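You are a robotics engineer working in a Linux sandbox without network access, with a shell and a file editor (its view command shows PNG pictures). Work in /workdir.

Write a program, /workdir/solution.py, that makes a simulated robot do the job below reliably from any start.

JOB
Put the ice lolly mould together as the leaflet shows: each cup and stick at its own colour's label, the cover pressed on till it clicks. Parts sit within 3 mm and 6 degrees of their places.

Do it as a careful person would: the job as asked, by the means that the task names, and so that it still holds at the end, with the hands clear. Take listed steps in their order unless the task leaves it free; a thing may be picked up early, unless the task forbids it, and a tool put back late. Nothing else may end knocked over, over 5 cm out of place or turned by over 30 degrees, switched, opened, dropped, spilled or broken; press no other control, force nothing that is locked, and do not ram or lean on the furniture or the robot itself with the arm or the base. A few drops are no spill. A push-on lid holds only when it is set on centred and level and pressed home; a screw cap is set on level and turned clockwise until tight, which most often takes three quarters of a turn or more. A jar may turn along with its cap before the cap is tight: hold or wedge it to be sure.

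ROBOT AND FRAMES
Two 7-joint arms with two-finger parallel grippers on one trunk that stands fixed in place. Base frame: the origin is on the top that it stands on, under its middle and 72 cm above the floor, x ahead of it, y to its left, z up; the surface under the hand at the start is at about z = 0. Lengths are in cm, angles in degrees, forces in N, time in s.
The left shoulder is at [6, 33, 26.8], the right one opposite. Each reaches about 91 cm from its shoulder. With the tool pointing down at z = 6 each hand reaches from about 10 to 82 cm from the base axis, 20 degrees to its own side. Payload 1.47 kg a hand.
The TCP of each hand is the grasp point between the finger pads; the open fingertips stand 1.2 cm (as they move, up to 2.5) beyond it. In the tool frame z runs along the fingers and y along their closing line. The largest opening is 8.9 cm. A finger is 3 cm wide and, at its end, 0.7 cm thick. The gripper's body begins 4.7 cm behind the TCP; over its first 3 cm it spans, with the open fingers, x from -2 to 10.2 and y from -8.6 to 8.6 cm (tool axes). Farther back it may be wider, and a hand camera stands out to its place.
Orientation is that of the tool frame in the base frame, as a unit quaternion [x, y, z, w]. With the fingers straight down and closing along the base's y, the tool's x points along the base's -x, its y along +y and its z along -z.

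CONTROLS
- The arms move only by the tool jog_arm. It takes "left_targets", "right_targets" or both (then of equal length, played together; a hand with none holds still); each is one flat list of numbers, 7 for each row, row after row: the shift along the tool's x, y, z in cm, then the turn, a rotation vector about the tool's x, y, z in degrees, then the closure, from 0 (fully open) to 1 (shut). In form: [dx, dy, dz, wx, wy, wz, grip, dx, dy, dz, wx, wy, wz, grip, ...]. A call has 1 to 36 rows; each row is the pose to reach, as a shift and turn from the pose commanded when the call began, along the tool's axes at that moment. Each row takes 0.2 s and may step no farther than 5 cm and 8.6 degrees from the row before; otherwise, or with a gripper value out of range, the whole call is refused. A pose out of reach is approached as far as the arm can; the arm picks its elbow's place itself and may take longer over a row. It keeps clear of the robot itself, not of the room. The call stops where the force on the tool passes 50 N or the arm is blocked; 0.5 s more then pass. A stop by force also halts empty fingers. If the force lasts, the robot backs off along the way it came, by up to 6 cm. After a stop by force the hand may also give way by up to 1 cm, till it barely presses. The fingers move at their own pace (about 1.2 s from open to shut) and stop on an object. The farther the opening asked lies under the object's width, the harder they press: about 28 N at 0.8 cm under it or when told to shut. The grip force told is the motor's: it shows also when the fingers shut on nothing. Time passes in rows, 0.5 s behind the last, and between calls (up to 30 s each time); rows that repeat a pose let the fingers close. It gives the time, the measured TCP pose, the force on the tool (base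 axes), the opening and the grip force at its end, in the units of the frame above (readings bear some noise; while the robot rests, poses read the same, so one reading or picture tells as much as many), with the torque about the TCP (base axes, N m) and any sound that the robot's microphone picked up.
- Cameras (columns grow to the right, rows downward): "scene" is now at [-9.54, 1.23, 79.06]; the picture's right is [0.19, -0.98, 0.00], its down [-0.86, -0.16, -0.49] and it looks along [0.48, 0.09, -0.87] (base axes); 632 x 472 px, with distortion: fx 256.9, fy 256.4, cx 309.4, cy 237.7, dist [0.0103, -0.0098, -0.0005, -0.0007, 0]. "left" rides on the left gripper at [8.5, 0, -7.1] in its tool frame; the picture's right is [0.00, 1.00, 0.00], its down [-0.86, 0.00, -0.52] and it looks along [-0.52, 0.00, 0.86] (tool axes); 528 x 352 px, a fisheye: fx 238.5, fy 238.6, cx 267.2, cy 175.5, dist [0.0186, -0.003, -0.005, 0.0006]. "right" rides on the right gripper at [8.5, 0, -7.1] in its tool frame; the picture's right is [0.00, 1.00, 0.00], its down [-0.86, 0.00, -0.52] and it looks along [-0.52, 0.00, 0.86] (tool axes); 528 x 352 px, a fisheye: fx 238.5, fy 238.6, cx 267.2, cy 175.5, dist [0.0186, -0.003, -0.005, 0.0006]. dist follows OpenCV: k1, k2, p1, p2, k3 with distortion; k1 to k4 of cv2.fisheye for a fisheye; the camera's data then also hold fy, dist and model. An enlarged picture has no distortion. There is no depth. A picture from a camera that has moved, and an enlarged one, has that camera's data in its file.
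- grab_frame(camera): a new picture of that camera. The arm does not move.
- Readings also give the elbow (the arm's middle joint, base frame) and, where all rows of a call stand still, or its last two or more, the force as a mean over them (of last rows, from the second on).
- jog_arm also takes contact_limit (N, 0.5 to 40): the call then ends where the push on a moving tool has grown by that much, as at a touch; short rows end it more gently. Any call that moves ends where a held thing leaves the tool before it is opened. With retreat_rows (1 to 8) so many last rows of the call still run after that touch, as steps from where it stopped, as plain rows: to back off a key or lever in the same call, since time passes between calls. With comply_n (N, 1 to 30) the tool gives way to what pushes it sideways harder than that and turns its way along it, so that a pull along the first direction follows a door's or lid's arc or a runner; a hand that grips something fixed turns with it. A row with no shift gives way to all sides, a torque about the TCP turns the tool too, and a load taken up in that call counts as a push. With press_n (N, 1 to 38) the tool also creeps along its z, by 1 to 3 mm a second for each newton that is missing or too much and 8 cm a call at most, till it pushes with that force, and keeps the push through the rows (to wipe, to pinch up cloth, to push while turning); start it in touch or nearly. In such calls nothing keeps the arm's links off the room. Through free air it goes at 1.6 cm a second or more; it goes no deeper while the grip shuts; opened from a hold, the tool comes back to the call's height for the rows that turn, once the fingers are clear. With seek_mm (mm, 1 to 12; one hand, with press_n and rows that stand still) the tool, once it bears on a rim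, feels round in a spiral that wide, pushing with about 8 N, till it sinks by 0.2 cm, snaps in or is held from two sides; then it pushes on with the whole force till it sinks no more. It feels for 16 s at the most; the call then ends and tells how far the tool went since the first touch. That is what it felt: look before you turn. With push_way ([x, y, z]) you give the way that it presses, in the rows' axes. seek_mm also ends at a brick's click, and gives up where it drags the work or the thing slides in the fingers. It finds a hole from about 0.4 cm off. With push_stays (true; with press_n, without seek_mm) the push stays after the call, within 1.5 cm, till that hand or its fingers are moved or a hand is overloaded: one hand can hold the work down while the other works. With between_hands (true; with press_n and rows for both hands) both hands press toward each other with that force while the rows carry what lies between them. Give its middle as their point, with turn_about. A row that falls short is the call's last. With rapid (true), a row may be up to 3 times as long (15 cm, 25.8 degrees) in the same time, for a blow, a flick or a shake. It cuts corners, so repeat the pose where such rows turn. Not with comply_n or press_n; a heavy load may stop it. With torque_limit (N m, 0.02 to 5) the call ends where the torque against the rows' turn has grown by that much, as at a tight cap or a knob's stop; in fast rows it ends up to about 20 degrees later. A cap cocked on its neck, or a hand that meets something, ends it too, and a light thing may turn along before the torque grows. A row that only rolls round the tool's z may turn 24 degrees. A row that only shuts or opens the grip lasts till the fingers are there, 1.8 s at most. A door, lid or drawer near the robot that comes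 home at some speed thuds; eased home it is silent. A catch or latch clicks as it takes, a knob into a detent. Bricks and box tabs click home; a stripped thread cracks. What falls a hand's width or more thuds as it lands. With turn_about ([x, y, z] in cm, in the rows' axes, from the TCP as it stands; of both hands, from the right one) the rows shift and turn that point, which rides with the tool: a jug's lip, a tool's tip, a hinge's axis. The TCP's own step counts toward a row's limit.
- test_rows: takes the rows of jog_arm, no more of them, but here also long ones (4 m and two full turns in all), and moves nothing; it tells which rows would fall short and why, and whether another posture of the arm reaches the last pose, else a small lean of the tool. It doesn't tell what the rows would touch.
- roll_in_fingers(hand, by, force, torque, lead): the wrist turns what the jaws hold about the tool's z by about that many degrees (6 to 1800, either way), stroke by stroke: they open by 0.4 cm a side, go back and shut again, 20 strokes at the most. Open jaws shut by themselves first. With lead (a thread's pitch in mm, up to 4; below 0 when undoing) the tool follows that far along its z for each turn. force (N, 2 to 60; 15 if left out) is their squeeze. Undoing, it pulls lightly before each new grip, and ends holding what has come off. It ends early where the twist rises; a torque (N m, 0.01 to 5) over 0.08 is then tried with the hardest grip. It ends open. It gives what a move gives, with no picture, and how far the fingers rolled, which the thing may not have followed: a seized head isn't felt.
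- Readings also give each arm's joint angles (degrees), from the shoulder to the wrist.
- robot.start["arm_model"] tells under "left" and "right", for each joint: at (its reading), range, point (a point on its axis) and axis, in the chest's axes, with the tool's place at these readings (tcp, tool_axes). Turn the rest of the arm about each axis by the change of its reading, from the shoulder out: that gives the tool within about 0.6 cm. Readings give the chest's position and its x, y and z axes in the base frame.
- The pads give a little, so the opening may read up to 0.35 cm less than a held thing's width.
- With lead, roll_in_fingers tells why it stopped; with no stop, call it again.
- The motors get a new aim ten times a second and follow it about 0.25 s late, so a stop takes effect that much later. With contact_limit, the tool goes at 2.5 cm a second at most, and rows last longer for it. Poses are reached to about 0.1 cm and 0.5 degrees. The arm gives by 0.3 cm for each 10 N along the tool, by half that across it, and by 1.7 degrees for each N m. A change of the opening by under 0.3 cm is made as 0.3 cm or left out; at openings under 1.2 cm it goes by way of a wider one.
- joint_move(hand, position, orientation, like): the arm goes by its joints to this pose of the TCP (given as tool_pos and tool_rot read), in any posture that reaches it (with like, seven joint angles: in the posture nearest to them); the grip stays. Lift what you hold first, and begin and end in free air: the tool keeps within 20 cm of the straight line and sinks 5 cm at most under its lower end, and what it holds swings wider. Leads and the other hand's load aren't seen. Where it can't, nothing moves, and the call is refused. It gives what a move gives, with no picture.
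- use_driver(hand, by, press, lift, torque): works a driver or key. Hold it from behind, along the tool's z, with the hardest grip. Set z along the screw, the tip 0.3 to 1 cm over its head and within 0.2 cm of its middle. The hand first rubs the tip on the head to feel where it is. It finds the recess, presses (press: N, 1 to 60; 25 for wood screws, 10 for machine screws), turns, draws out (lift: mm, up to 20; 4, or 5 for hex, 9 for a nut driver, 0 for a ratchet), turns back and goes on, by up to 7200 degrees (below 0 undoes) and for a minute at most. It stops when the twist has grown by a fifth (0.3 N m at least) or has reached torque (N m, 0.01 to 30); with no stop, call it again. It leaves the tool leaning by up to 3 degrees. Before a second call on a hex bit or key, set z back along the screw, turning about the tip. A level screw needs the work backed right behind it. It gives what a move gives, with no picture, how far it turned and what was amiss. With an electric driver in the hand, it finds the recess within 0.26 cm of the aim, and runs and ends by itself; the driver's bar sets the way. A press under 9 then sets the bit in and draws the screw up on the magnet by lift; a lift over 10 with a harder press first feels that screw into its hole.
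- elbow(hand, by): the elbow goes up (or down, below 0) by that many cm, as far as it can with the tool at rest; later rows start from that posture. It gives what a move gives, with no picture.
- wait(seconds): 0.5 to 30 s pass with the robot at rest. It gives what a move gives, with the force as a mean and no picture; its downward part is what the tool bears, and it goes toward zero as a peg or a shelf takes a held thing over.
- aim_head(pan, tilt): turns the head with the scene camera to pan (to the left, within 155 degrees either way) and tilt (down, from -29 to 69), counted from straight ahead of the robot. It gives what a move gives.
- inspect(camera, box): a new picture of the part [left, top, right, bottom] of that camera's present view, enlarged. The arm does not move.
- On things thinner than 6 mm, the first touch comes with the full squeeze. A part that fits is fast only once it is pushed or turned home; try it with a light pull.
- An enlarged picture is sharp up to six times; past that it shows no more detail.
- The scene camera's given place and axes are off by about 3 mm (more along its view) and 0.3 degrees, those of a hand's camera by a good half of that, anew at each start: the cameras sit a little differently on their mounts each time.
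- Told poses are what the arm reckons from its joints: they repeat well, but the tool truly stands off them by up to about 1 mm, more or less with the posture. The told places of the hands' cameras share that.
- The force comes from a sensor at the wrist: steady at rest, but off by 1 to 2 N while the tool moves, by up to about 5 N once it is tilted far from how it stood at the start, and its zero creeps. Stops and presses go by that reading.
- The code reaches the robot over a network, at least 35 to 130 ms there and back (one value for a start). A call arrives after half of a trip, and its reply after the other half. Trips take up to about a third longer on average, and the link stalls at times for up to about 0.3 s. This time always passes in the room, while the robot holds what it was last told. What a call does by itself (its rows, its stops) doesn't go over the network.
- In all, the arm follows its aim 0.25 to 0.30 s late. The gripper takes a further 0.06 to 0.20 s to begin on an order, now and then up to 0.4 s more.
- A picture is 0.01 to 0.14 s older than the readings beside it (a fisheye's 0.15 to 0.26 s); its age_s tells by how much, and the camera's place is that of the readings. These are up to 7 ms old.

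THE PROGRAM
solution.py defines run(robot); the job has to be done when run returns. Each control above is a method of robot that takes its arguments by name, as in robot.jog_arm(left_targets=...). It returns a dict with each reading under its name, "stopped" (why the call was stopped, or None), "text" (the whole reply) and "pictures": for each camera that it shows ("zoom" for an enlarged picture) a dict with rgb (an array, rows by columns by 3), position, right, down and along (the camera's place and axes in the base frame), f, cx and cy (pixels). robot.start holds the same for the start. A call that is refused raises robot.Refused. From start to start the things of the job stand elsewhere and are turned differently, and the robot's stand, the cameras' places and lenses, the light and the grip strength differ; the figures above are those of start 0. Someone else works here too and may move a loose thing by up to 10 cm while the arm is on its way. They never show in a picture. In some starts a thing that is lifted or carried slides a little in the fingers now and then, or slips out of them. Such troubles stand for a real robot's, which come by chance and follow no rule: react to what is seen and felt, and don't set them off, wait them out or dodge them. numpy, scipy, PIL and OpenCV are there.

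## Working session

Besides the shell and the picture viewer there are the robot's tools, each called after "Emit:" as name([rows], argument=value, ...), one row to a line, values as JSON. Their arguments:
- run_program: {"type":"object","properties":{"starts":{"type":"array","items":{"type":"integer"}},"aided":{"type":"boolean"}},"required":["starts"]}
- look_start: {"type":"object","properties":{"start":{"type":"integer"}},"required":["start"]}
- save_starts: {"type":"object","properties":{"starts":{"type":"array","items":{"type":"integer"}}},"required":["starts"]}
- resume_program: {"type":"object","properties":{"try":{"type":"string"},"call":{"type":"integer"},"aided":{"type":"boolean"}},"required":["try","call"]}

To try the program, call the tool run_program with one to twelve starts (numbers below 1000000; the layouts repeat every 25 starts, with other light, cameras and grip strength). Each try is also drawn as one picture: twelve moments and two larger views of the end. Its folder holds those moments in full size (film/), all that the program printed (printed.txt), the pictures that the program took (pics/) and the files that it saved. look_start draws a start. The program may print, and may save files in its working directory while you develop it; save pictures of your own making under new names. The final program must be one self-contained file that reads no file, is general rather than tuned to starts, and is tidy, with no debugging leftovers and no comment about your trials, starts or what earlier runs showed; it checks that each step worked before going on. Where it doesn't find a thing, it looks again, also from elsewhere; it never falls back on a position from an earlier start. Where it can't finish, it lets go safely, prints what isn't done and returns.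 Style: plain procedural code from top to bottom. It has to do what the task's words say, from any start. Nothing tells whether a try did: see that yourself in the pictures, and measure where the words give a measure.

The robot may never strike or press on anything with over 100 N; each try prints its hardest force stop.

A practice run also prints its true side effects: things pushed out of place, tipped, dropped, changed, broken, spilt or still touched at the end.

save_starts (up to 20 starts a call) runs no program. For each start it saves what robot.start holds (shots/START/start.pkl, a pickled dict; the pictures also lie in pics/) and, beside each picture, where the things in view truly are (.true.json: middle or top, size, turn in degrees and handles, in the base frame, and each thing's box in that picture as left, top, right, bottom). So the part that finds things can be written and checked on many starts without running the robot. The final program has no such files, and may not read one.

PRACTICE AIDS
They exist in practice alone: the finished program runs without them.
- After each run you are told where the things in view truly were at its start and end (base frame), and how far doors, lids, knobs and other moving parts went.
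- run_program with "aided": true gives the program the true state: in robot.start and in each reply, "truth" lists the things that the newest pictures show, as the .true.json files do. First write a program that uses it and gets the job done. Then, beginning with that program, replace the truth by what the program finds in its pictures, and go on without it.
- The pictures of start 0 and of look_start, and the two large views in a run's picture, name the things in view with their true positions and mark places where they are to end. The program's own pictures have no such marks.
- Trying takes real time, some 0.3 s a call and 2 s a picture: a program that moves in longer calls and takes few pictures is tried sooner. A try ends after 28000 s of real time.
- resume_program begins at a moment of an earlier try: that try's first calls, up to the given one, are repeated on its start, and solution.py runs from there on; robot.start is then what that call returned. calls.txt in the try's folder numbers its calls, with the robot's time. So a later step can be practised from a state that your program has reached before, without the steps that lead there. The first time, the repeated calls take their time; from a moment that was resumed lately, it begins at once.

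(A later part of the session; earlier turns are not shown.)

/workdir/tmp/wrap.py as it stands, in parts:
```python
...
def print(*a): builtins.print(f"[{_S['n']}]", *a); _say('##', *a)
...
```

Emit:
run_program(starts=[1000,1001,1002,1003,1004,1005,1006,1007,1008,1009,1010,1011], aided=false)

```text
start 1000: the program ran to its end; ended at 415 s after 234 calls; force stops 0; side effects: none; picture: runs/031_start1000/film.png
truly, at the start (base frame, cm): ice lolly rack middle [39.6, 9.4, 4.7], turned -15.0 degrees; orange lolly cup middle [30.8, 51.3, 3.8], turned 3.0 degrees; orange lolly stick middle [49.6, -16.6, 5.2], turned -85.0 degrees; green lolly cup middle [35.7, 40.4, 3.8], turned 168.0 degrees; green lolly stick middle [26.2, -8.2, 1.6], turned 28.0 degrees; purple lolly cup middle [26.6, 35.5, 3.8], turned 107.0 degrees; purple lolly stick middle [50.0, -21.6, 5.2], turned -85.0 degrees; yellow lolly cup middle [48.7, 35.9, 3.8], turned 180.0 degrees; yellow lolly stick middle [49.2, -11.6, 5.2], turned -85.0 degrees; lolly mould cover middle [16.4, 15.6, 1.0], turned 89.0 degrees; leaflet middle [64.3, 22.3, 13.3], turned -89.0 degrees; wooden drying stand middle [49.4, -14.1, 2.9], turned -85.0 degrees
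truly, at the end (base frame, cm): ice lolly rack middle [40.2, 9.3, 4.7], turned -15.0 degrees; orange lolly cup middle [33.6, 11.1, 4.6], turned -15.0 degrees; orange lolly stick middle [33.5, 11.0, 8.4], turned -15.0 degrees; green lolly cup middle [38.0, 9.9, 4.6], turned 165.0 degrees; green lolly stick middle [37.9, 9.8, 8.4], turned -15.0 degrees; purple lolly cup middle [42.4, 8.6, 4.6], turned -16.0 degrees; purple lolly stick middle [42.4, 8.7, 8.4], turned -15.0 degrees; yellow lolly cup middle [46.8, 7.4, 4.6], turned 165.0 degrees; yellow lolly stick middle [46.8, 7.5, 8.4], turned -16.0 degrees; lolly mould cover middle [40.2, 9.3, 8.0], turned -15.0 degrees

start 1001: the program ran to its end; ended at 413 s after 248 calls; force stops 0; side effects: none; picture: runs/031_start1001/film.png
truly, at the start (base frame, cm): ice lolly rack middle [38.1, 9.7, 4.7], turned 87.0 degrees; orange lolly cup middle [35.3, 41.9, 3.8], turned 11.0 degrees; orange lolly stick middle [37.5, -18.1, 5.2], turned -83.0 degrees; green lolly cup middle [43.6, 28.3, 3.8], turned 158.0 degrees; green lolly stick middle [36.2, -8.1, 5.2], turned -83.0 degrees; purple lolly cup middle [26.0, 26.4, 3.8], turned -37.0 degrees; purple lolly stick middle [50.5, -33.7, 1.6], turned 53.0 degrees; yellow lolly cup middle [39.4, 52.9, 3.8], turned -43.0 degrees; yellow lolly stick middle [36.8, -13.1, 5.2], turned -83.0 degrees; lolly mould cover middle [19.7, 9.5, 1.0], turned 110.0 degrees; leaflet middle [62.3, 11.4, 13.3], turned -91.0 degrees; wooden drying stand middle [37.2, -15.6, 2.9], turned -83.0 degrees
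truly, at the end (base frame, cm): ice lolly rack middle [38.2, 9.6, 4.7], turned 87.0 degrees; orange lolly cup middle [37.8, 2.7, 4.6], turned -92.0 degrees; orange lolly stick middle [37.8, 2.6, 8.4], turned -93.0 degrees; green lolly cup middle [38.1, 7.3, 4.6], turned 88.0 degrees; green lolly stick middle [38.0, 7.3, 8.4], turned -93.0 degrees; purple lolly cup middle [38.3, 11.8, 4.6], turned -93.0 degrees; purple lolly stick middle [38.3, 11.8, 8.4], turned 87.0 degrees; yellow lolly cup middle [38.5, 16.5, 4.6], turned -92.0 degrees; yellow lolly stick middle [38.5, 16.5, 8.4], turned -92.0 degrees; lolly mould cover middle [38.2, 9.6, 8.0], turned 87.0 degrees
Trying again: the cover has been moved.

start 1002: the program ran to its end; ended at 570 s after 315 calls; force stops 0; side effects: none; picture: runs/031_start1002/film.png
truly, at the start (base frame, cm): ice lolly rack middle [44.8, 11.4, 4.7], turned -85.0 degrees; orange lolly cup middle [16.3, 24.8, 3.8], turned -80.0 degrees; orange lolly stick middle [44.8, -23.2, 5.2], turned -104.0 degrees; green lolly cup middle [38.4, 28.6, 3.8], turned 98.0 degrees; green lolly stick middle [33.6, -9.3, 1.6], turned 100.0 degrees; purple lolly cup middle [24.3, 25.4, 3.8], turned 32.0 degrees; purple lolly stick middle [43.6, -28.1, 5.2], turned -104.0 degrees; yellow lolly cup middle [54.6, 34.5, 3.8], turned -114.0 degrees; yellow lolly stick middle [46.1, -18.4, 5.2], turned -104.0 degrees; lolly mould cover middle [19.8, 6.7, 1.0], turned -64.0 degrees; wooden drying stand middle [45.5, -20.8, 2.9], turned -104.0 degrees; leaflet middle [64.4, 5.5, 13.3], turned -90.0 degrees
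truly, at the end (base frame, cm): ice lolly rack middle [39.4, 12.4, 4.7], turned -97.0 degrees; orange lolly cup middle [40.2, 19.2, 4.6], turned -97.0 degrees; orange lolly stick middle [40.2, 19.2, 8.4], turned -96.0 degrees; green lolly cup middle [39.7, 14.7, 4.6], turned -97.0 degrees; green lolly stick middle [39.6, 14.6, 8.4], turned 84.0 degrees; purple lolly cup middle [39.1, 10.1, 4.6], turned 83.0 degrees; purple lolly stick middle [39.1, 10.0, 8.4], turned -97.0 degrees; yellow lolly cup middle [38.5, 5.5, 4.6], turned -97.0 degrees; yellow lolly stick middle [38.6, 5.5, 8.4], turned -97.0 degrees; lolly mould cover middle [39.4, 12.4, 8.0], turned -97.0 degrees
Trying again: the yellow cup has slipped out of the fingers.
Trying again: the left arm was stopped on its way: stopped (left hand): the held thing left the tool; the commanded pose is now the measured one.
Trying again: the yellow cup or a thing near it has been moved.
Trying again: the rack has been moved.
Trying again: the green cup has slipped out of the fingers.

start 1003: the program ran to its end; ended at 365 s after 218 calls; force stops 0; side effects: none; picture: runs/031_start1003/film.png
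truly, at the start (base frame, cm): ice lolly rack middle [45.0, 13.9, 4.7], turned 97.0 degrees; orange lolly cup middle [36.7, 56.6, 3.8], turned 42.0 degrees; orange lolly stick middle [43.6, -17.7, 5.2], turned -106.0 degrees; green lolly cup middle [33.2, 25.5, 3.8], turned 77.0 degrees; green lolly stick middle [46.3, -8.1, 5.2], turned -106.0 degrees; purple lolly cup middle [28.8, 37.9, 3.8], turned -179.0 degrees; purple lolly stick middle [42.2, -22.5, 5.2], turned -106.0 degrees; yellow lolly cup middle [54.6, 42.2, 3.8], turned -30.0 degrees; yellow lolly stick middle [44.9, -12.9, 5.2], turned -106.0 degrees; lolly mould cover middle [30.9, 6.1, 1.0], turned 88.0 degrees; wooden drying stand middle [44.3, -15.3, 2.9], turned -106.0 degrees; leaflet middle [63.9, 14.0, 13.3], turned -89.0 degrees
truly, at the end (base frame, cm): ice lolly rack middle [45.1, 13.6, 4.7], turned 98.0 degrees; orange lolly cup middle [46.0, 6.7, 4.6], turned -82.0 degrees; orange lolly stick middle [46.0, 6.7, 8.4], turned -82.0 degrees; green lolly cup middle [45.4, 11.3, 4.6], turned 97.0 degrees; green lolly stick middle [45.5, 11.3, 8.4], turned -82.0 degrees; purple lolly cup middle [44.8, 15.8, 4.6], turned 98.0 degrees; purple lolly stick middle [44.8, 15.8, 8.4], turned -82.0 degrees; yellow lolly cup middle [44.2, 20.4, 4.6], turned -82.0 degrees; yellow lolly stick middle [44.2, 20.4, 8.4], turned -82.0 degrees; lolly mould cover middle [45.1, 13.6, 8.0], turned 98.0 degrees

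start 1004: the program ran to its end; ended at 344 s after 208 calls; force stops 0; side effects: none; picture: runs/031_start1004/film.png
truly, at the start (base frame, cm): ice lolly rack middle [37.4, 20.0, 4.7], turned -80.0 degrees; orange lolly cup middle [24.6, 31.9, 3.8], turned 154.0 degrees; orange lolly stick middle [45.9, -14.2, 5.2], turned -90.0 degrees; green lolly cup middle [49.0, 19.4, 3.8], turned -160.0 degrees; green lolly stick middle [45.8, -4.2, 5.2], turned -90.0 degrees; purple lolly cup middle [34.1, 39.1, 3.8], turned 14.0 degrees; purple lolly stick middle [45.9, -19.2, 5.2], turned -90.0 degrees; yellow lolly cup middle [47.8, 37.3, 3.8], turned 91.0 degrees; yellow lolly stick middle [45.9, -9.2, 5.2], turned -90.0 degrees; lolly mould cover middle [15.2, 10.5, 1.0], turned -114.0 degrees; wooden drying stand middle [45.9, -11.7, 2.9], turned -90.0 degrees; leaflet middle [63.9, 15.9, 13.3], turned -89.0 degrees
truly, at the end (base frame, cm): ice lolly rack middle [37.7, 19.7, 4.7], turned -80.0 degrees; orange lolly cup middle [36.6, 26.5, 4.6], turned 100.0 degrees; orange lolly stick middle [36.4, 26.5, 8.4], turned -80.0 degrees; green lolly cup middle [37.3, 22.1, 4.6], turned -80.0 degrees; green lolly stick middle [37.3, 22.0, 8.4], turned -80.0 degrees; purple lolly cup middle [38.1, 17.4, 4.6], turned -80.0 degrees; purple lolly stick middle [38.1, 17.5, 8.4], turned -80.0 degrees; yellow lolly cup middle [38.8, 13.0, 4.6], turned 100.0 degrees; yellow lolly stick middle [38.8, 13.0, 8.4], turned -80.0 degrees; lolly mould cover middle [37.7, 19.7, 8.0], turned -80.0 degrees

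start 1005: the program ran to its end; ended at 391 s after 238 calls; force stops 0; side effects: none; picture: runs/031_start1005/film.png
truly, at the start (base frame, cm): ice lolly rack middle [36.0, 12.8, 4.7], turned -97.0 degrees; orange lolly cup middle [22.5, 40.1, 3.8], turned 54.0 degrees; orange lolly stick middle [39.5, -14.5, 5.2], turned -90.0 degrees; green lolly cup middle [47.9, 37.2, 3.8], turned -70.0 degrees; green lolly stick middle [39.5, -4.5, 5.2], turned -90.0 degrees; purple lolly cup middle [47.1, 28.6, 3.8], turned -71.0 degrees; purple lolly stick middle [34.3, -32.1, 1.6], turned 151.0 degrees; yellow lolly cup middle [31.2, 47.1, 3.8], turned 115.0 degrees; yellow lolly stick middle [39.5, -9.5, 5.2], turned -90.0 degrees; lolly mould cover middle [18.7, 16.4, 1.0], turned 97.0 degrees; wooden drying stand middle [39.5, -12.0, 2.9], turned -90.0 degrees; leaflet middle [64.0, 13.8, 13.3], turned -88.0 degrees
truly, at the end (base frame, cm): ice lolly rack middle [36.2, 12.5, 4.7], turned -97.0 degrees; orange lolly cup middle [37.2, 19.3, 4.6], turned 83.0 degrees; orange lolly stick middle [37.0, 19.4, 8.4], turned -97.0 degrees; green lolly cup middle [36.5, 14.8, 4.6], turned -97.0 degrees; green lolly stick middle [36.6, 14.9, 8.4], turned -99.0 degrees; purple lolly cup middle [35.9, 10.2, 4.6], turned -97.0 degrees; purple lolly stick middle [36.0, 10.3, 8.4], turned -98.0 degrees; yellow lolly cup middle [35.4, 5.7, 4.6], turned 83.0 degrees; yellow lolly stick middle [35.4, 5.6, 8.4], turned -97.0 degrees; lolly mould cover middle [36.2, 12.5, 8.0], turned 83.0 degrees

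start 1006: the program ran to its end; ended at 454 s after 264 calls; force stops 0; side effects: none; picture: runs/031_start1006/film.png
truly, at the start (base frame, cm): ice lolly rack middle [28.4, -8.1, 4.7], turned -137.0 degrees; orange lolly cup middle [42.8, 30.9, 3.8], turned -103.0 degrees; orange lolly stick middle [4.3, -13.7, 5.2], turned -139.0 degrees; green lolly cup middle [42.6, 7.3, 3.8], turned 42.0 degrees; green lolly stick middle [11.9, -7.2, 5.2], turned -139.0 degrees; purple lolly cup middle [36.3, 22.5, 3.8], turned -175.0 degrees; purple lolly stick middle [0.5, -17.0, 5.2], turned -139.0 degrees; yellow lolly cup middle [47.2, 19.7, 3.8], turned 41.0 degrees; yellow lolly stick middle [8.1, -10.5, 5.2], turned -139.0 degrees; lolly mould cover middle [14.8, 20.6, 1.0], turned 38.0 degrees; leaflet middle [45.7, -15.1, 13.3], turned -136.0 degrees; wooden drying stand middle [6.2, -12.1, 2.9], turned -139.0 degrees
truly, at the end (base frame, cm): ice lolly rack middle [28.4, -8.2, 4.7], turned -137.0 degrees; orange lolly cup middle [33.5, -3.5, 4.6], turned -137.0 degrees; orange lolly stick middle [33.4, -3.5, 8.4], turned -136.0 degrees; green lolly cup middle [30.2, -6.6, 4.6], turned 43.0 degrees; green lolly stick middle [30.1, -6.6, 8.4], turned 43.0 degrees; purple lolly cup middle [26.8, -9.7, 4.6], turned -137.0 degrees; purple lolly stick middle [26.9, -9.8, 8.4], turned -137.0 degrees; yellow lolly cup middle [23.3, -12.9, 4.6], turned 43.0 degrees; yellow lolly stick middle [23.3, -12.9, 8.4], turned -137.0 degrees; lolly mould cover middle [28.4, -8.2, 8.0], turned 43.0 degrees
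Trying again: the purple cup has slipped out of the fingers.

start 1007: the program ran to its end; ended at 403 s after 233 calls; force stops 0; side effects: none; picture: runs/031_start1007/film.png
truly, at the start (base frame, cm): ice lolly rack middle [36.5, 16.3, 4.7], turned 89.0 degrees; orange lolly cup middle [42.1, 43.1, 3.8], turned -72.0 degrees; orange lolly stick middle [39.5, -13.0, 5.2], turned -59.0 degrees; green lolly cup middle [46.4, 27.6, 3.8], turned 163.0 degrees; green lolly stick middle [34.4, -4.5, 5.2], turned -59.0 degrees; purple lolly cup middle [32.9, 34.6, 3.8], turned -25.0 degrees; purple lolly stick middle [33.0, -29.9, 1.6], turned 68.0 degrees; yellow lolly cup middle [42.5, 51.5, 3.8], turned 133.0 degrees; yellow lolly stick middle [36.9, -8.7, 5.2], turned -59.0 degrees; lolly mould cover middle [17.8, 16.9, 1.0], turned 80.0 degrees; wooden drying stand middle [38.2, -10.9, 2.9], turned -59.0 degrees; leaflet middle [61.9, 18.6, 13.3], turned -90.0 degrees
truly, at the end (base frame, cm): ice lolly rack middle [36.8, 16.2, 4.7], turned 90.0 degrees; orange lolly cup middle [36.6, 9.4, 4.6], turned -90.0 degrees; orange lolly stick middle [36.7, 9.2, 8.4], turned -90.0 degrees; green lolly cup middle [36.7, 13.9, 4.6], turned 90.0 degrees; green lolly stick middle [36.8, 13.9, 8.4], turned -91.0 degrees; purple lolly cup middle [36.8, 18.4, 4.6], turned -90.0 degrees; purple lolly stick middle [36.9, 18.5, 8.4], turned -91.0 degrees; yellow lolly cup middle [36.9, 23.1, 4.6], turned 90.0 degrees; yellow lolly stick middle [36.9, 23.1, 8.4], turned -90.0 degrees; lolly mould cover middle [36.8, 16.2, 8.0], turned 90.0 degrees

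start 1008: the program ran to its end; ended at 454 s after 269 calls; force stops 0; side effects: none; picture: runs/031_start1008/film.png
truly, at the start (base frame, cm): ice lolly rack middle [39.5, 17.0, 4.7], turned -90.0 degrees; orange lolly cup middle [27.2, 44.8, 3.8], turned 24.0 degrees; orange lolly stick middle [43.8, -16.7, 5.2], turned -84.0 degrees; green lolly cup middle [49.0, 28.9, 3.8], turned 141.0 degrees; green lolly stick middle [38.4, 1.4, 1.6], turned 0.0 degrees; purple lolly cup middle [37.9, 37.6, 3.8], turned -105.0 degrees; purple lolly stick middle [44.3, -21.7, 5.2], turned -84.0 degrees; yellow lolly cup middle [35.9, 47.7, 3.8], turned 79.0 degrees; yellow lolly stick middle [43.3, -11.8, 5.2], turned -84.0 degrees; lolly mould cover middle [21.5, 24.2, 1.0], turned 85.0 degrees; wooden drying stand middle [43.5, -14.2, 2.9], turned -84.0 degrees; leaflet middle [64.3, 17.7, 13.3], turned -88.0 degrees
truly, at the end (base frame, cm): ice lolly rack middle [39.7, 16.7, 4.7], turned -90.0 degrees; orange lolly cup middle [39.7, 23.5, 4.6], turned -90.0 degrees; orange lolly stick middle [39.6, 23.5, 8.4], turned -89.0 degrees; green lolly cup middle [39.7, 19.0, 4.6], turned 90.0 degrees; green lolly stick middle [39.6, 19.0, 8.4], turned 90.0 degrees; purple lolly cup middle [39.7, 14.4, 4.6], turned -90.0 degrees; purple lolly stick middle [39.7, 14.3, 8.4], turned -90.0 degrees; yellow lolly cup middle [39.6, 9.8, 4.6], turned 90.0 degrees; yellow lolly stick middle [39.7, 9.7, 8.4], turned -90.0 degrees; lolly mould cover middle [39.7, 16.7, 8.0], turned 90.0 degrees
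Trying again: the green stick has slipped out of the fingers.

start 1009: the program ran to its end; ended at 459 s after 255 calls; force stops 0; side effects: none; picture: runs/031_start1009/film.png
truly, at the start (base frame, cm): ice lolly rack middle [41.3, -3.4, 4.7], turned -88.0 degrees; orange lolly cup middle [23.7, 35.1, 3.8], turned 21.0 degrees; orange lolly stick middle [43.0, -35.8, 5.2], turned -76.0 degrees; green lolly cup middle [41.8, 16.9, 3.8], turned 77.0 degrees; green lolly stick middle [40.7, -26.1, 5.2], turned -76.0 degrees; purple lolly cup middle [27.3, 22.0, 3.8], turned -64.0 degrees; purple lolly stick middle [24.9, -36.3, 1.6], turned -111.0 degrees; yellow lolly cup middle [42.7, 30.3, 3.8], turned 169.0 degrees; yellow lolly stick middle [41.8, -31.0, 5.2], turned -76.0 degrees; lolly mould cover middle [21.8, 1.2, 1.0], turned -139.0 degrees; wooden drying stand middle [42.4, -33.4, 2.9], turned -76.0 degrees; leaflet middle [62.5, -10.8, 13.3], turned -83.0 degrees
truly, at the end (base frame, cm): ice lolly rack middle [41.5, -3.5, 4.7], turned -88.0 degrees; orange lolly cup middle [41.3, 3.5, 4.6], turned 92.0 degrees; orange lolly stick middle [41.3, 3.5, 8.4], turned -87.0 degrees; green lolly cup middle [41.5, -1.1, 4.6], turned 92.0 degrees; green lolly stick middle [41.4, -1.2, 8.4], turned -87.0 degrees; purple lolly cup middle [41.6, -5.7, 4.6], turned 92.0 degrees; purple lolly stick middle [41.6, -5.8, 8.4], turned -87.0 degrees; yellow lolly cup middle [41.7, -10.4, 4.6], turned 92.0 degrees; yellow lolly stick middle [41.8, -10.4, 8.4], turned 93.0 degrees; lolly mould cover middle [41.5, -3.5, 8.0], turned -88.0 degrees
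Trying again: the purple cup has to be gripped anew to reach its place.
Trying again: the purple stick or a thing near it has been moved.

start 1010: the program ran to its end; ended at 552 s after 310 calls; force stops 0; side effects: none; picture: runs/031_start1010/film.png
truly, at the start (base frame, cm): ice lolly rack middle [42.2, 20.6, 4.7], turned -92.0 degrees; orange lolly cup middle [31.3, 49.3, 3.8], turned 110.0 degrees; orange lolly stick middle [44.1, -16.9, 5.2], turned -64.0 degrees; green lolly cup middle [44.0, 39.2, 3.8], turned 48.0 degrees; green lolly stick middle [39.8, -7.9, 5.2], turned -64.0 degrees; purple lolly cup middle [29.1, 30.5, 3.8], turned -83.0 degrees; purple lolly stick middle [46.3, -21.4, 5.2], turned -64.0 degrees; yellow lolly cup middle [44.9, 54.9, 3.8], turned 126.0 degrees; yellow lolly stick middle [41.9, -12.4, 5.2], turned -64.0 degrees; lolly mould cover middle [19.3, 17.5, 1.0], turned 146.0 degrees; leaflet middle [61.6, 24.5, 13.3], turned -84.0 degrees; wooden drying stand middle [43.0, -14.7, 2.9], turned -64.0 degrees
truly, at the end (base frame, cm): ice lolly rack middle [42.6, 20.2, 4.7], turned -92.0 degrees; orange lolly cup middle [42.9, 27.2, 4.6], turned -92.0 degrees; orange lolly stick middle [42.9, 27.1, 8.4], turned 88.0 degrees; green lolly cup middle [42.7, 22.5, 4.6], turned 88.0 degrees; green lolly stick middle [42.7, 22.5, 8.4], turned -92.0 degrees; purple lolly cup middle [42.5, 17.9, 4.6], turned -92.0 degrees; purple lolly stick middle [42.6, 17.9, 8.4], turned -92.0 degrees; yellow lolly cup middle [42.3, 13.3, 4.6], turned 88.0 degrees; yellow lolly stick middle [42.3, 13.3, 8.4], turned -93.0 degrees; lolly mould cover middle [42.6, 20.2, 8.0], turned 88.0 degrees
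Trying again: the orange cup has slipped out of the fingers.
Trying again: the orange cup has to be gripped anew to reach its place.
Trying again: the orange cup has to be gripped anew to reach its place.

start 1011: the program ran to its end; ended at 406 s after 239 calls; force stops 0; side effects: none; picture: runs/031_start1011/film.png
truly, at the start (base frame, cm): ice lolly rack middle [42.1, 14.8, 4.7], turned 123.0 degrees; orange lolly cup middle [25.8, 33.5, 3.8], turned 148.0 degrees; orange lolly stick middle [42.0, -13.2, 5.2], turned -107.0 degrees; green lolly cup middle [47.2, 38.4, 3.8], turned -77.0 degrees; green lolly stick middle [45.0, -3.7, 5.2], turned -107.0 degrees; purple lolly cup middle [36.7, 36.1, 3.8], turned -174.0 degrees; purple lolly stick middle [53.9, -28.8, 1.6], turned 50.0 degrees; yellow lolly cup middle [32.0, 61.1, 3.8], turned -71.0 degrees; yellow lolly stick middle [43.5, -8.4, 5.2], turned -107.0 degrees; lolly mould cover middle [23.8, 9.9, 1.0], turned -98.0 degrees; wooden drying stand middle [42.7, -10.8, 2.9], turned -107.0 degrees; leaflet middle [63.9, 17.0, 13.3], turned -90.0 degrees
truly, at the end (base frame, cm): ice lolly rack middle [42.4, 14.6, 4.7], turned 123.0 degrees; orange lolly cup middle [46.1, 8.8, 4.6], turned 123.0 degrees; orange lolly stick middle [46.0, 8.8, 8.4], turned -58.0 degrees; green lolly cup middle [43.7, 12.6, 4.6], turned -58.0 degrees; green lolly stick middle [43.6, 12.6, 8.4], turned -57.0 degrees; purple lolly cup middle [41.2, 16.5, 4.6], turned 123.0 degrees; purple lolly stick middle [41.2, 16.5, 8.4], turned 123.0 degrees; yellow lolly cup middle [38.6, 20.3, 4.6], turned -57.0 degrees; yellow lolly stick middle [38.6, 20.4, 8.4], turned -57.0 degrees; lolly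 mould cover middle [42.4, 14.6, 8.0], turned -57.0 degrees
```

```bash
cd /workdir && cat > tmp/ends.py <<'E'
import numpy as np,sys
# per line: start; rack x y yaw; then x y yaw of orange cup, stick, green cup, stick, purple cup, stick, yellow cup, stick, cover
for l in open(sys.argv[1]):
    v=[float(x) for x in l.split()]
    if not v: continue
    s=int(v[0]); r=v[1:4]; P=np.array(v[4:]).reshape(9,3)
    a=np.radians(r[2]); ax=np.array([np.cos(a),np.sin(a)])
    h=np.array([-6.9,-6.9,-2.3,-2.3,2.3,2.3,6.9,6.9,0])
    d=np.linalg.norm(P[:,:2]-(np.array(r[:2])+h[:,None]*ax),axis=1)
    t=np.abs((P[:,2]-r[2]+90)%180-90)
    print(s,'max off %.1f mm'%(10*d.max()),'max turn %.0f deg'%t.max(), (10*d).round(1))
E
cat > tmp/e31.txt <<'E'
1000 40.2 9.3 -15 33.6 11.1 -15 33.5 11.0 -15 38.0 9.9 165 37.9 9.8 -15 42.4 8.6 -16 42.4 8.7 -15 46.8 7.4 165 46.8 7.5 -16 40.2 9.3 -15
1001 38.2 9.6 87 37.8 2.7 -92 37.8 2.6 -93 38.1 7.3 88 38.0 7.3 -93 38.3 11.8 -93 38.3 11.8 87 38.5 16.5 -92 38.5 16.5 -92 38.2 9.6 87
1002 39.4 12.4 -97 40.2 19.2 -97 40.2 19.2 -96 39.7 14.7 -97 39.6 14.6 84 39.1 10.1 83 39.1 10.0 -97 38.5 5.5 -97 38.6 5.5 -97 39.4 12.4 -97
1003 45.1 13.6 98 46.0 6.7 -82 46.0 6.7 -82 45.4 11.3 97 45.5 11.3 -82 44.8 15.8 98 44.8 15.8 -82 44.2 20.4 -82 44.2 20.4 -82 45.1 13.6 98
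1004 37.7 19.7 -80 36.6 26.5 100 36.4 26.5 -80 37.3 22.1 -80 37.3 22.0 -80 38.1 17.4 -80 38.1 17.5 -80 38.8 13.0 100 38.8 13.0 -80 37.7 19.7 -80
1005 36.2 12.5 -97 37.2 19.3 83 37.0 19.4 -97 36.5 14.8 -97 36.6 14.9 -99 35.9 10.2 -97 36.0 10.3 -98 35.4 5.7 83 35.4 5.6 -97 36.2 12.5 83
1006 28.4 -8.2 -137 33.5 -3.5 -137 33.4 -3.5 -136 30.2 -6.6 43 30.1 -6.6 43 26.8 -9.7 -137 26.9 -9.8 -137 23.3 -12.9 43 23.3 -12.9 -137 28.4 -8.2 43
1007 36.8 16.2 90 36.6 9.4 -90 36.7 9.2 -90 36.7 13.9 90 36.8 13.9 -91 36.8 18.4 -90 36.9 18.5 -91 36.9 23.1 90 36.9 23.1 -90 36.8 16.2 90
1008 39.7 16.7 -90 39.7 23.5 -90 39.6 23.5 -89 39.7 19.0 90 39.6 19.0 90 39.7 14.4 -90 39.7 14.3 -90 39.6 9.8 90 39.7 9.7 -90 39.7 16.7 90
1009 41.5 -3.5 -88 41.3 3.5 92 41.3 3.5 -87 41.5 -1.1 92 41.4 -1.2 -87 41.6 -5.7 92 41.6 -5.8 -87 41.7 -10.4 92 41.8 -10.4 93 41.5 -3.5 -88
1010 42.6 20.2 -92 42.9 27.2 -92 42.9 27.1 88 42.7 22.5 88 42.7 22.5 -92 42.5 17.9 -92 42.6 17.9 -92 42.3 13.3 88 42.3 13.3 -93 42.6 20.2 88
1011 42.4 14.6 123 46.1 8.8 123 46.0 8.8 -58 43.7 12.6 -58 43.6 12.6 -57 41.2 16.5 123 41.2 16.5 123 38.6 20.3 -57 38.6 20.4 -57 42.4 14.6 -57
E
python tmp/ends.py tmp/e31.txt; for d in runs/031_*; do echo $d $(grep -ci -E 'snap|click' $d/calls.txt) $(grep -ci thud $d/calls.txt); done; ls runs/031_start1002 runs/031_start1002/film; head -20 runs/031_start1002/calls.txt | cut -c1-220
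```

```text
1000 max off 1.3 mm max turn 1 deg [0.7 0.9 0.2 1.2 1.1 0.2 1.3 0.7 0. ]
1001 max off 1.2 mm max turn 1 deg [0.4 1.2 0.2 0.8 1.  1.  0.6 0.6 0. ]
1002 max off 1.2 mm max turn 1 deg [0.6 0.6 0.3 1.2 0.3 1.2 0.8 0.7 0. ]
1003 max off 0.9 mm max turn 1 deg [0.9 0.9 0.3 0.8 0.8 0.8 0.7 0.7 0. ]
1004 max off 1.4 mm max turn 0 deg [1.  1.  1.3 0.3 0.3 0.7 1.4 1.4 0. ]
1005 max off 1.7 mm max turn 2 deg [1.7 0.7 0.3 1.7 0.3 1.2 0.6 0.7 0. ]
1006 max off 1.8 mm max turn 1 deg [0.5 0.5 1.2 0.4 1.1 1.8 0.5 0.5 0. ]
1007 max off 2.2 mm max turn 1 deg [2.2 1.4 1.  0.  1.  1.  1.  1.  0. ]
1008 max off 1.4 mm max turn 1 deg [1.  1.4 0.  1.  0.  1.  1.  1.  0. ]
1009 max off 1.3 mm max turn 1 deg [1.1 1.1 1.3 0.2 1.  0.2 0.4 0.6 0. ]
1010 max off 1.2 mm max turn 1 deg [1.2 0.6 0.2 0.2 0.2 0.8 0.6 0.6 0. ]
1011 max off 1.6 mm max turn 1 deg [0.6 1.6 0.9 0.9 0.6 0.6 1.  0.4 0. ]
runs/031_start1000 0 0
runs/031_start1001 0 0
runs/031_start1002 0 0
runs/031_start1003 0 0
runs/031_start1004 0 0
runs/031_start1005 0 0
runs/031_start1006 0 0
runs/031_start1007 0 0
runs/031_start1008 0 0
runs/031_start1009 0 0
runs/031_start1010 0 0
runs/031_start1011 0 0
runs/031_start1002:
calls.txt
film
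film.png
pics
printed.txt
solution.py

runs/031_start1002/film:
00_0s.png
01_22s.png
02_53s.png
03_88s.png
04_114s.png
05_143s.png
06_196s.png
07_244s.png
08_309s.png
09_387s.png
10_480s.png
11_570s.png
1 2.9 s joint_move
2 4.4 s joint_move
3 5.9 s joint_move
4 7.4 s joint_move
5 8.9 s joint_move
6 9.0 s grab_frame
7 9.5 s inspect
8 9.7 s inspect
9 9.8 s inspect
10 16.2 s inspect
11 20.1 s joint_move
12 21.6 s joint_move
13 22.9 s joint_move
14 25.1 s jog_arm
15 25.3 s grab_frame
16 27.5 s jog_arm
17 27.7 s inspect
18 28.7 s jog_arm
19 31.4 s jog_arm
20 33.2 s jog_arm
```

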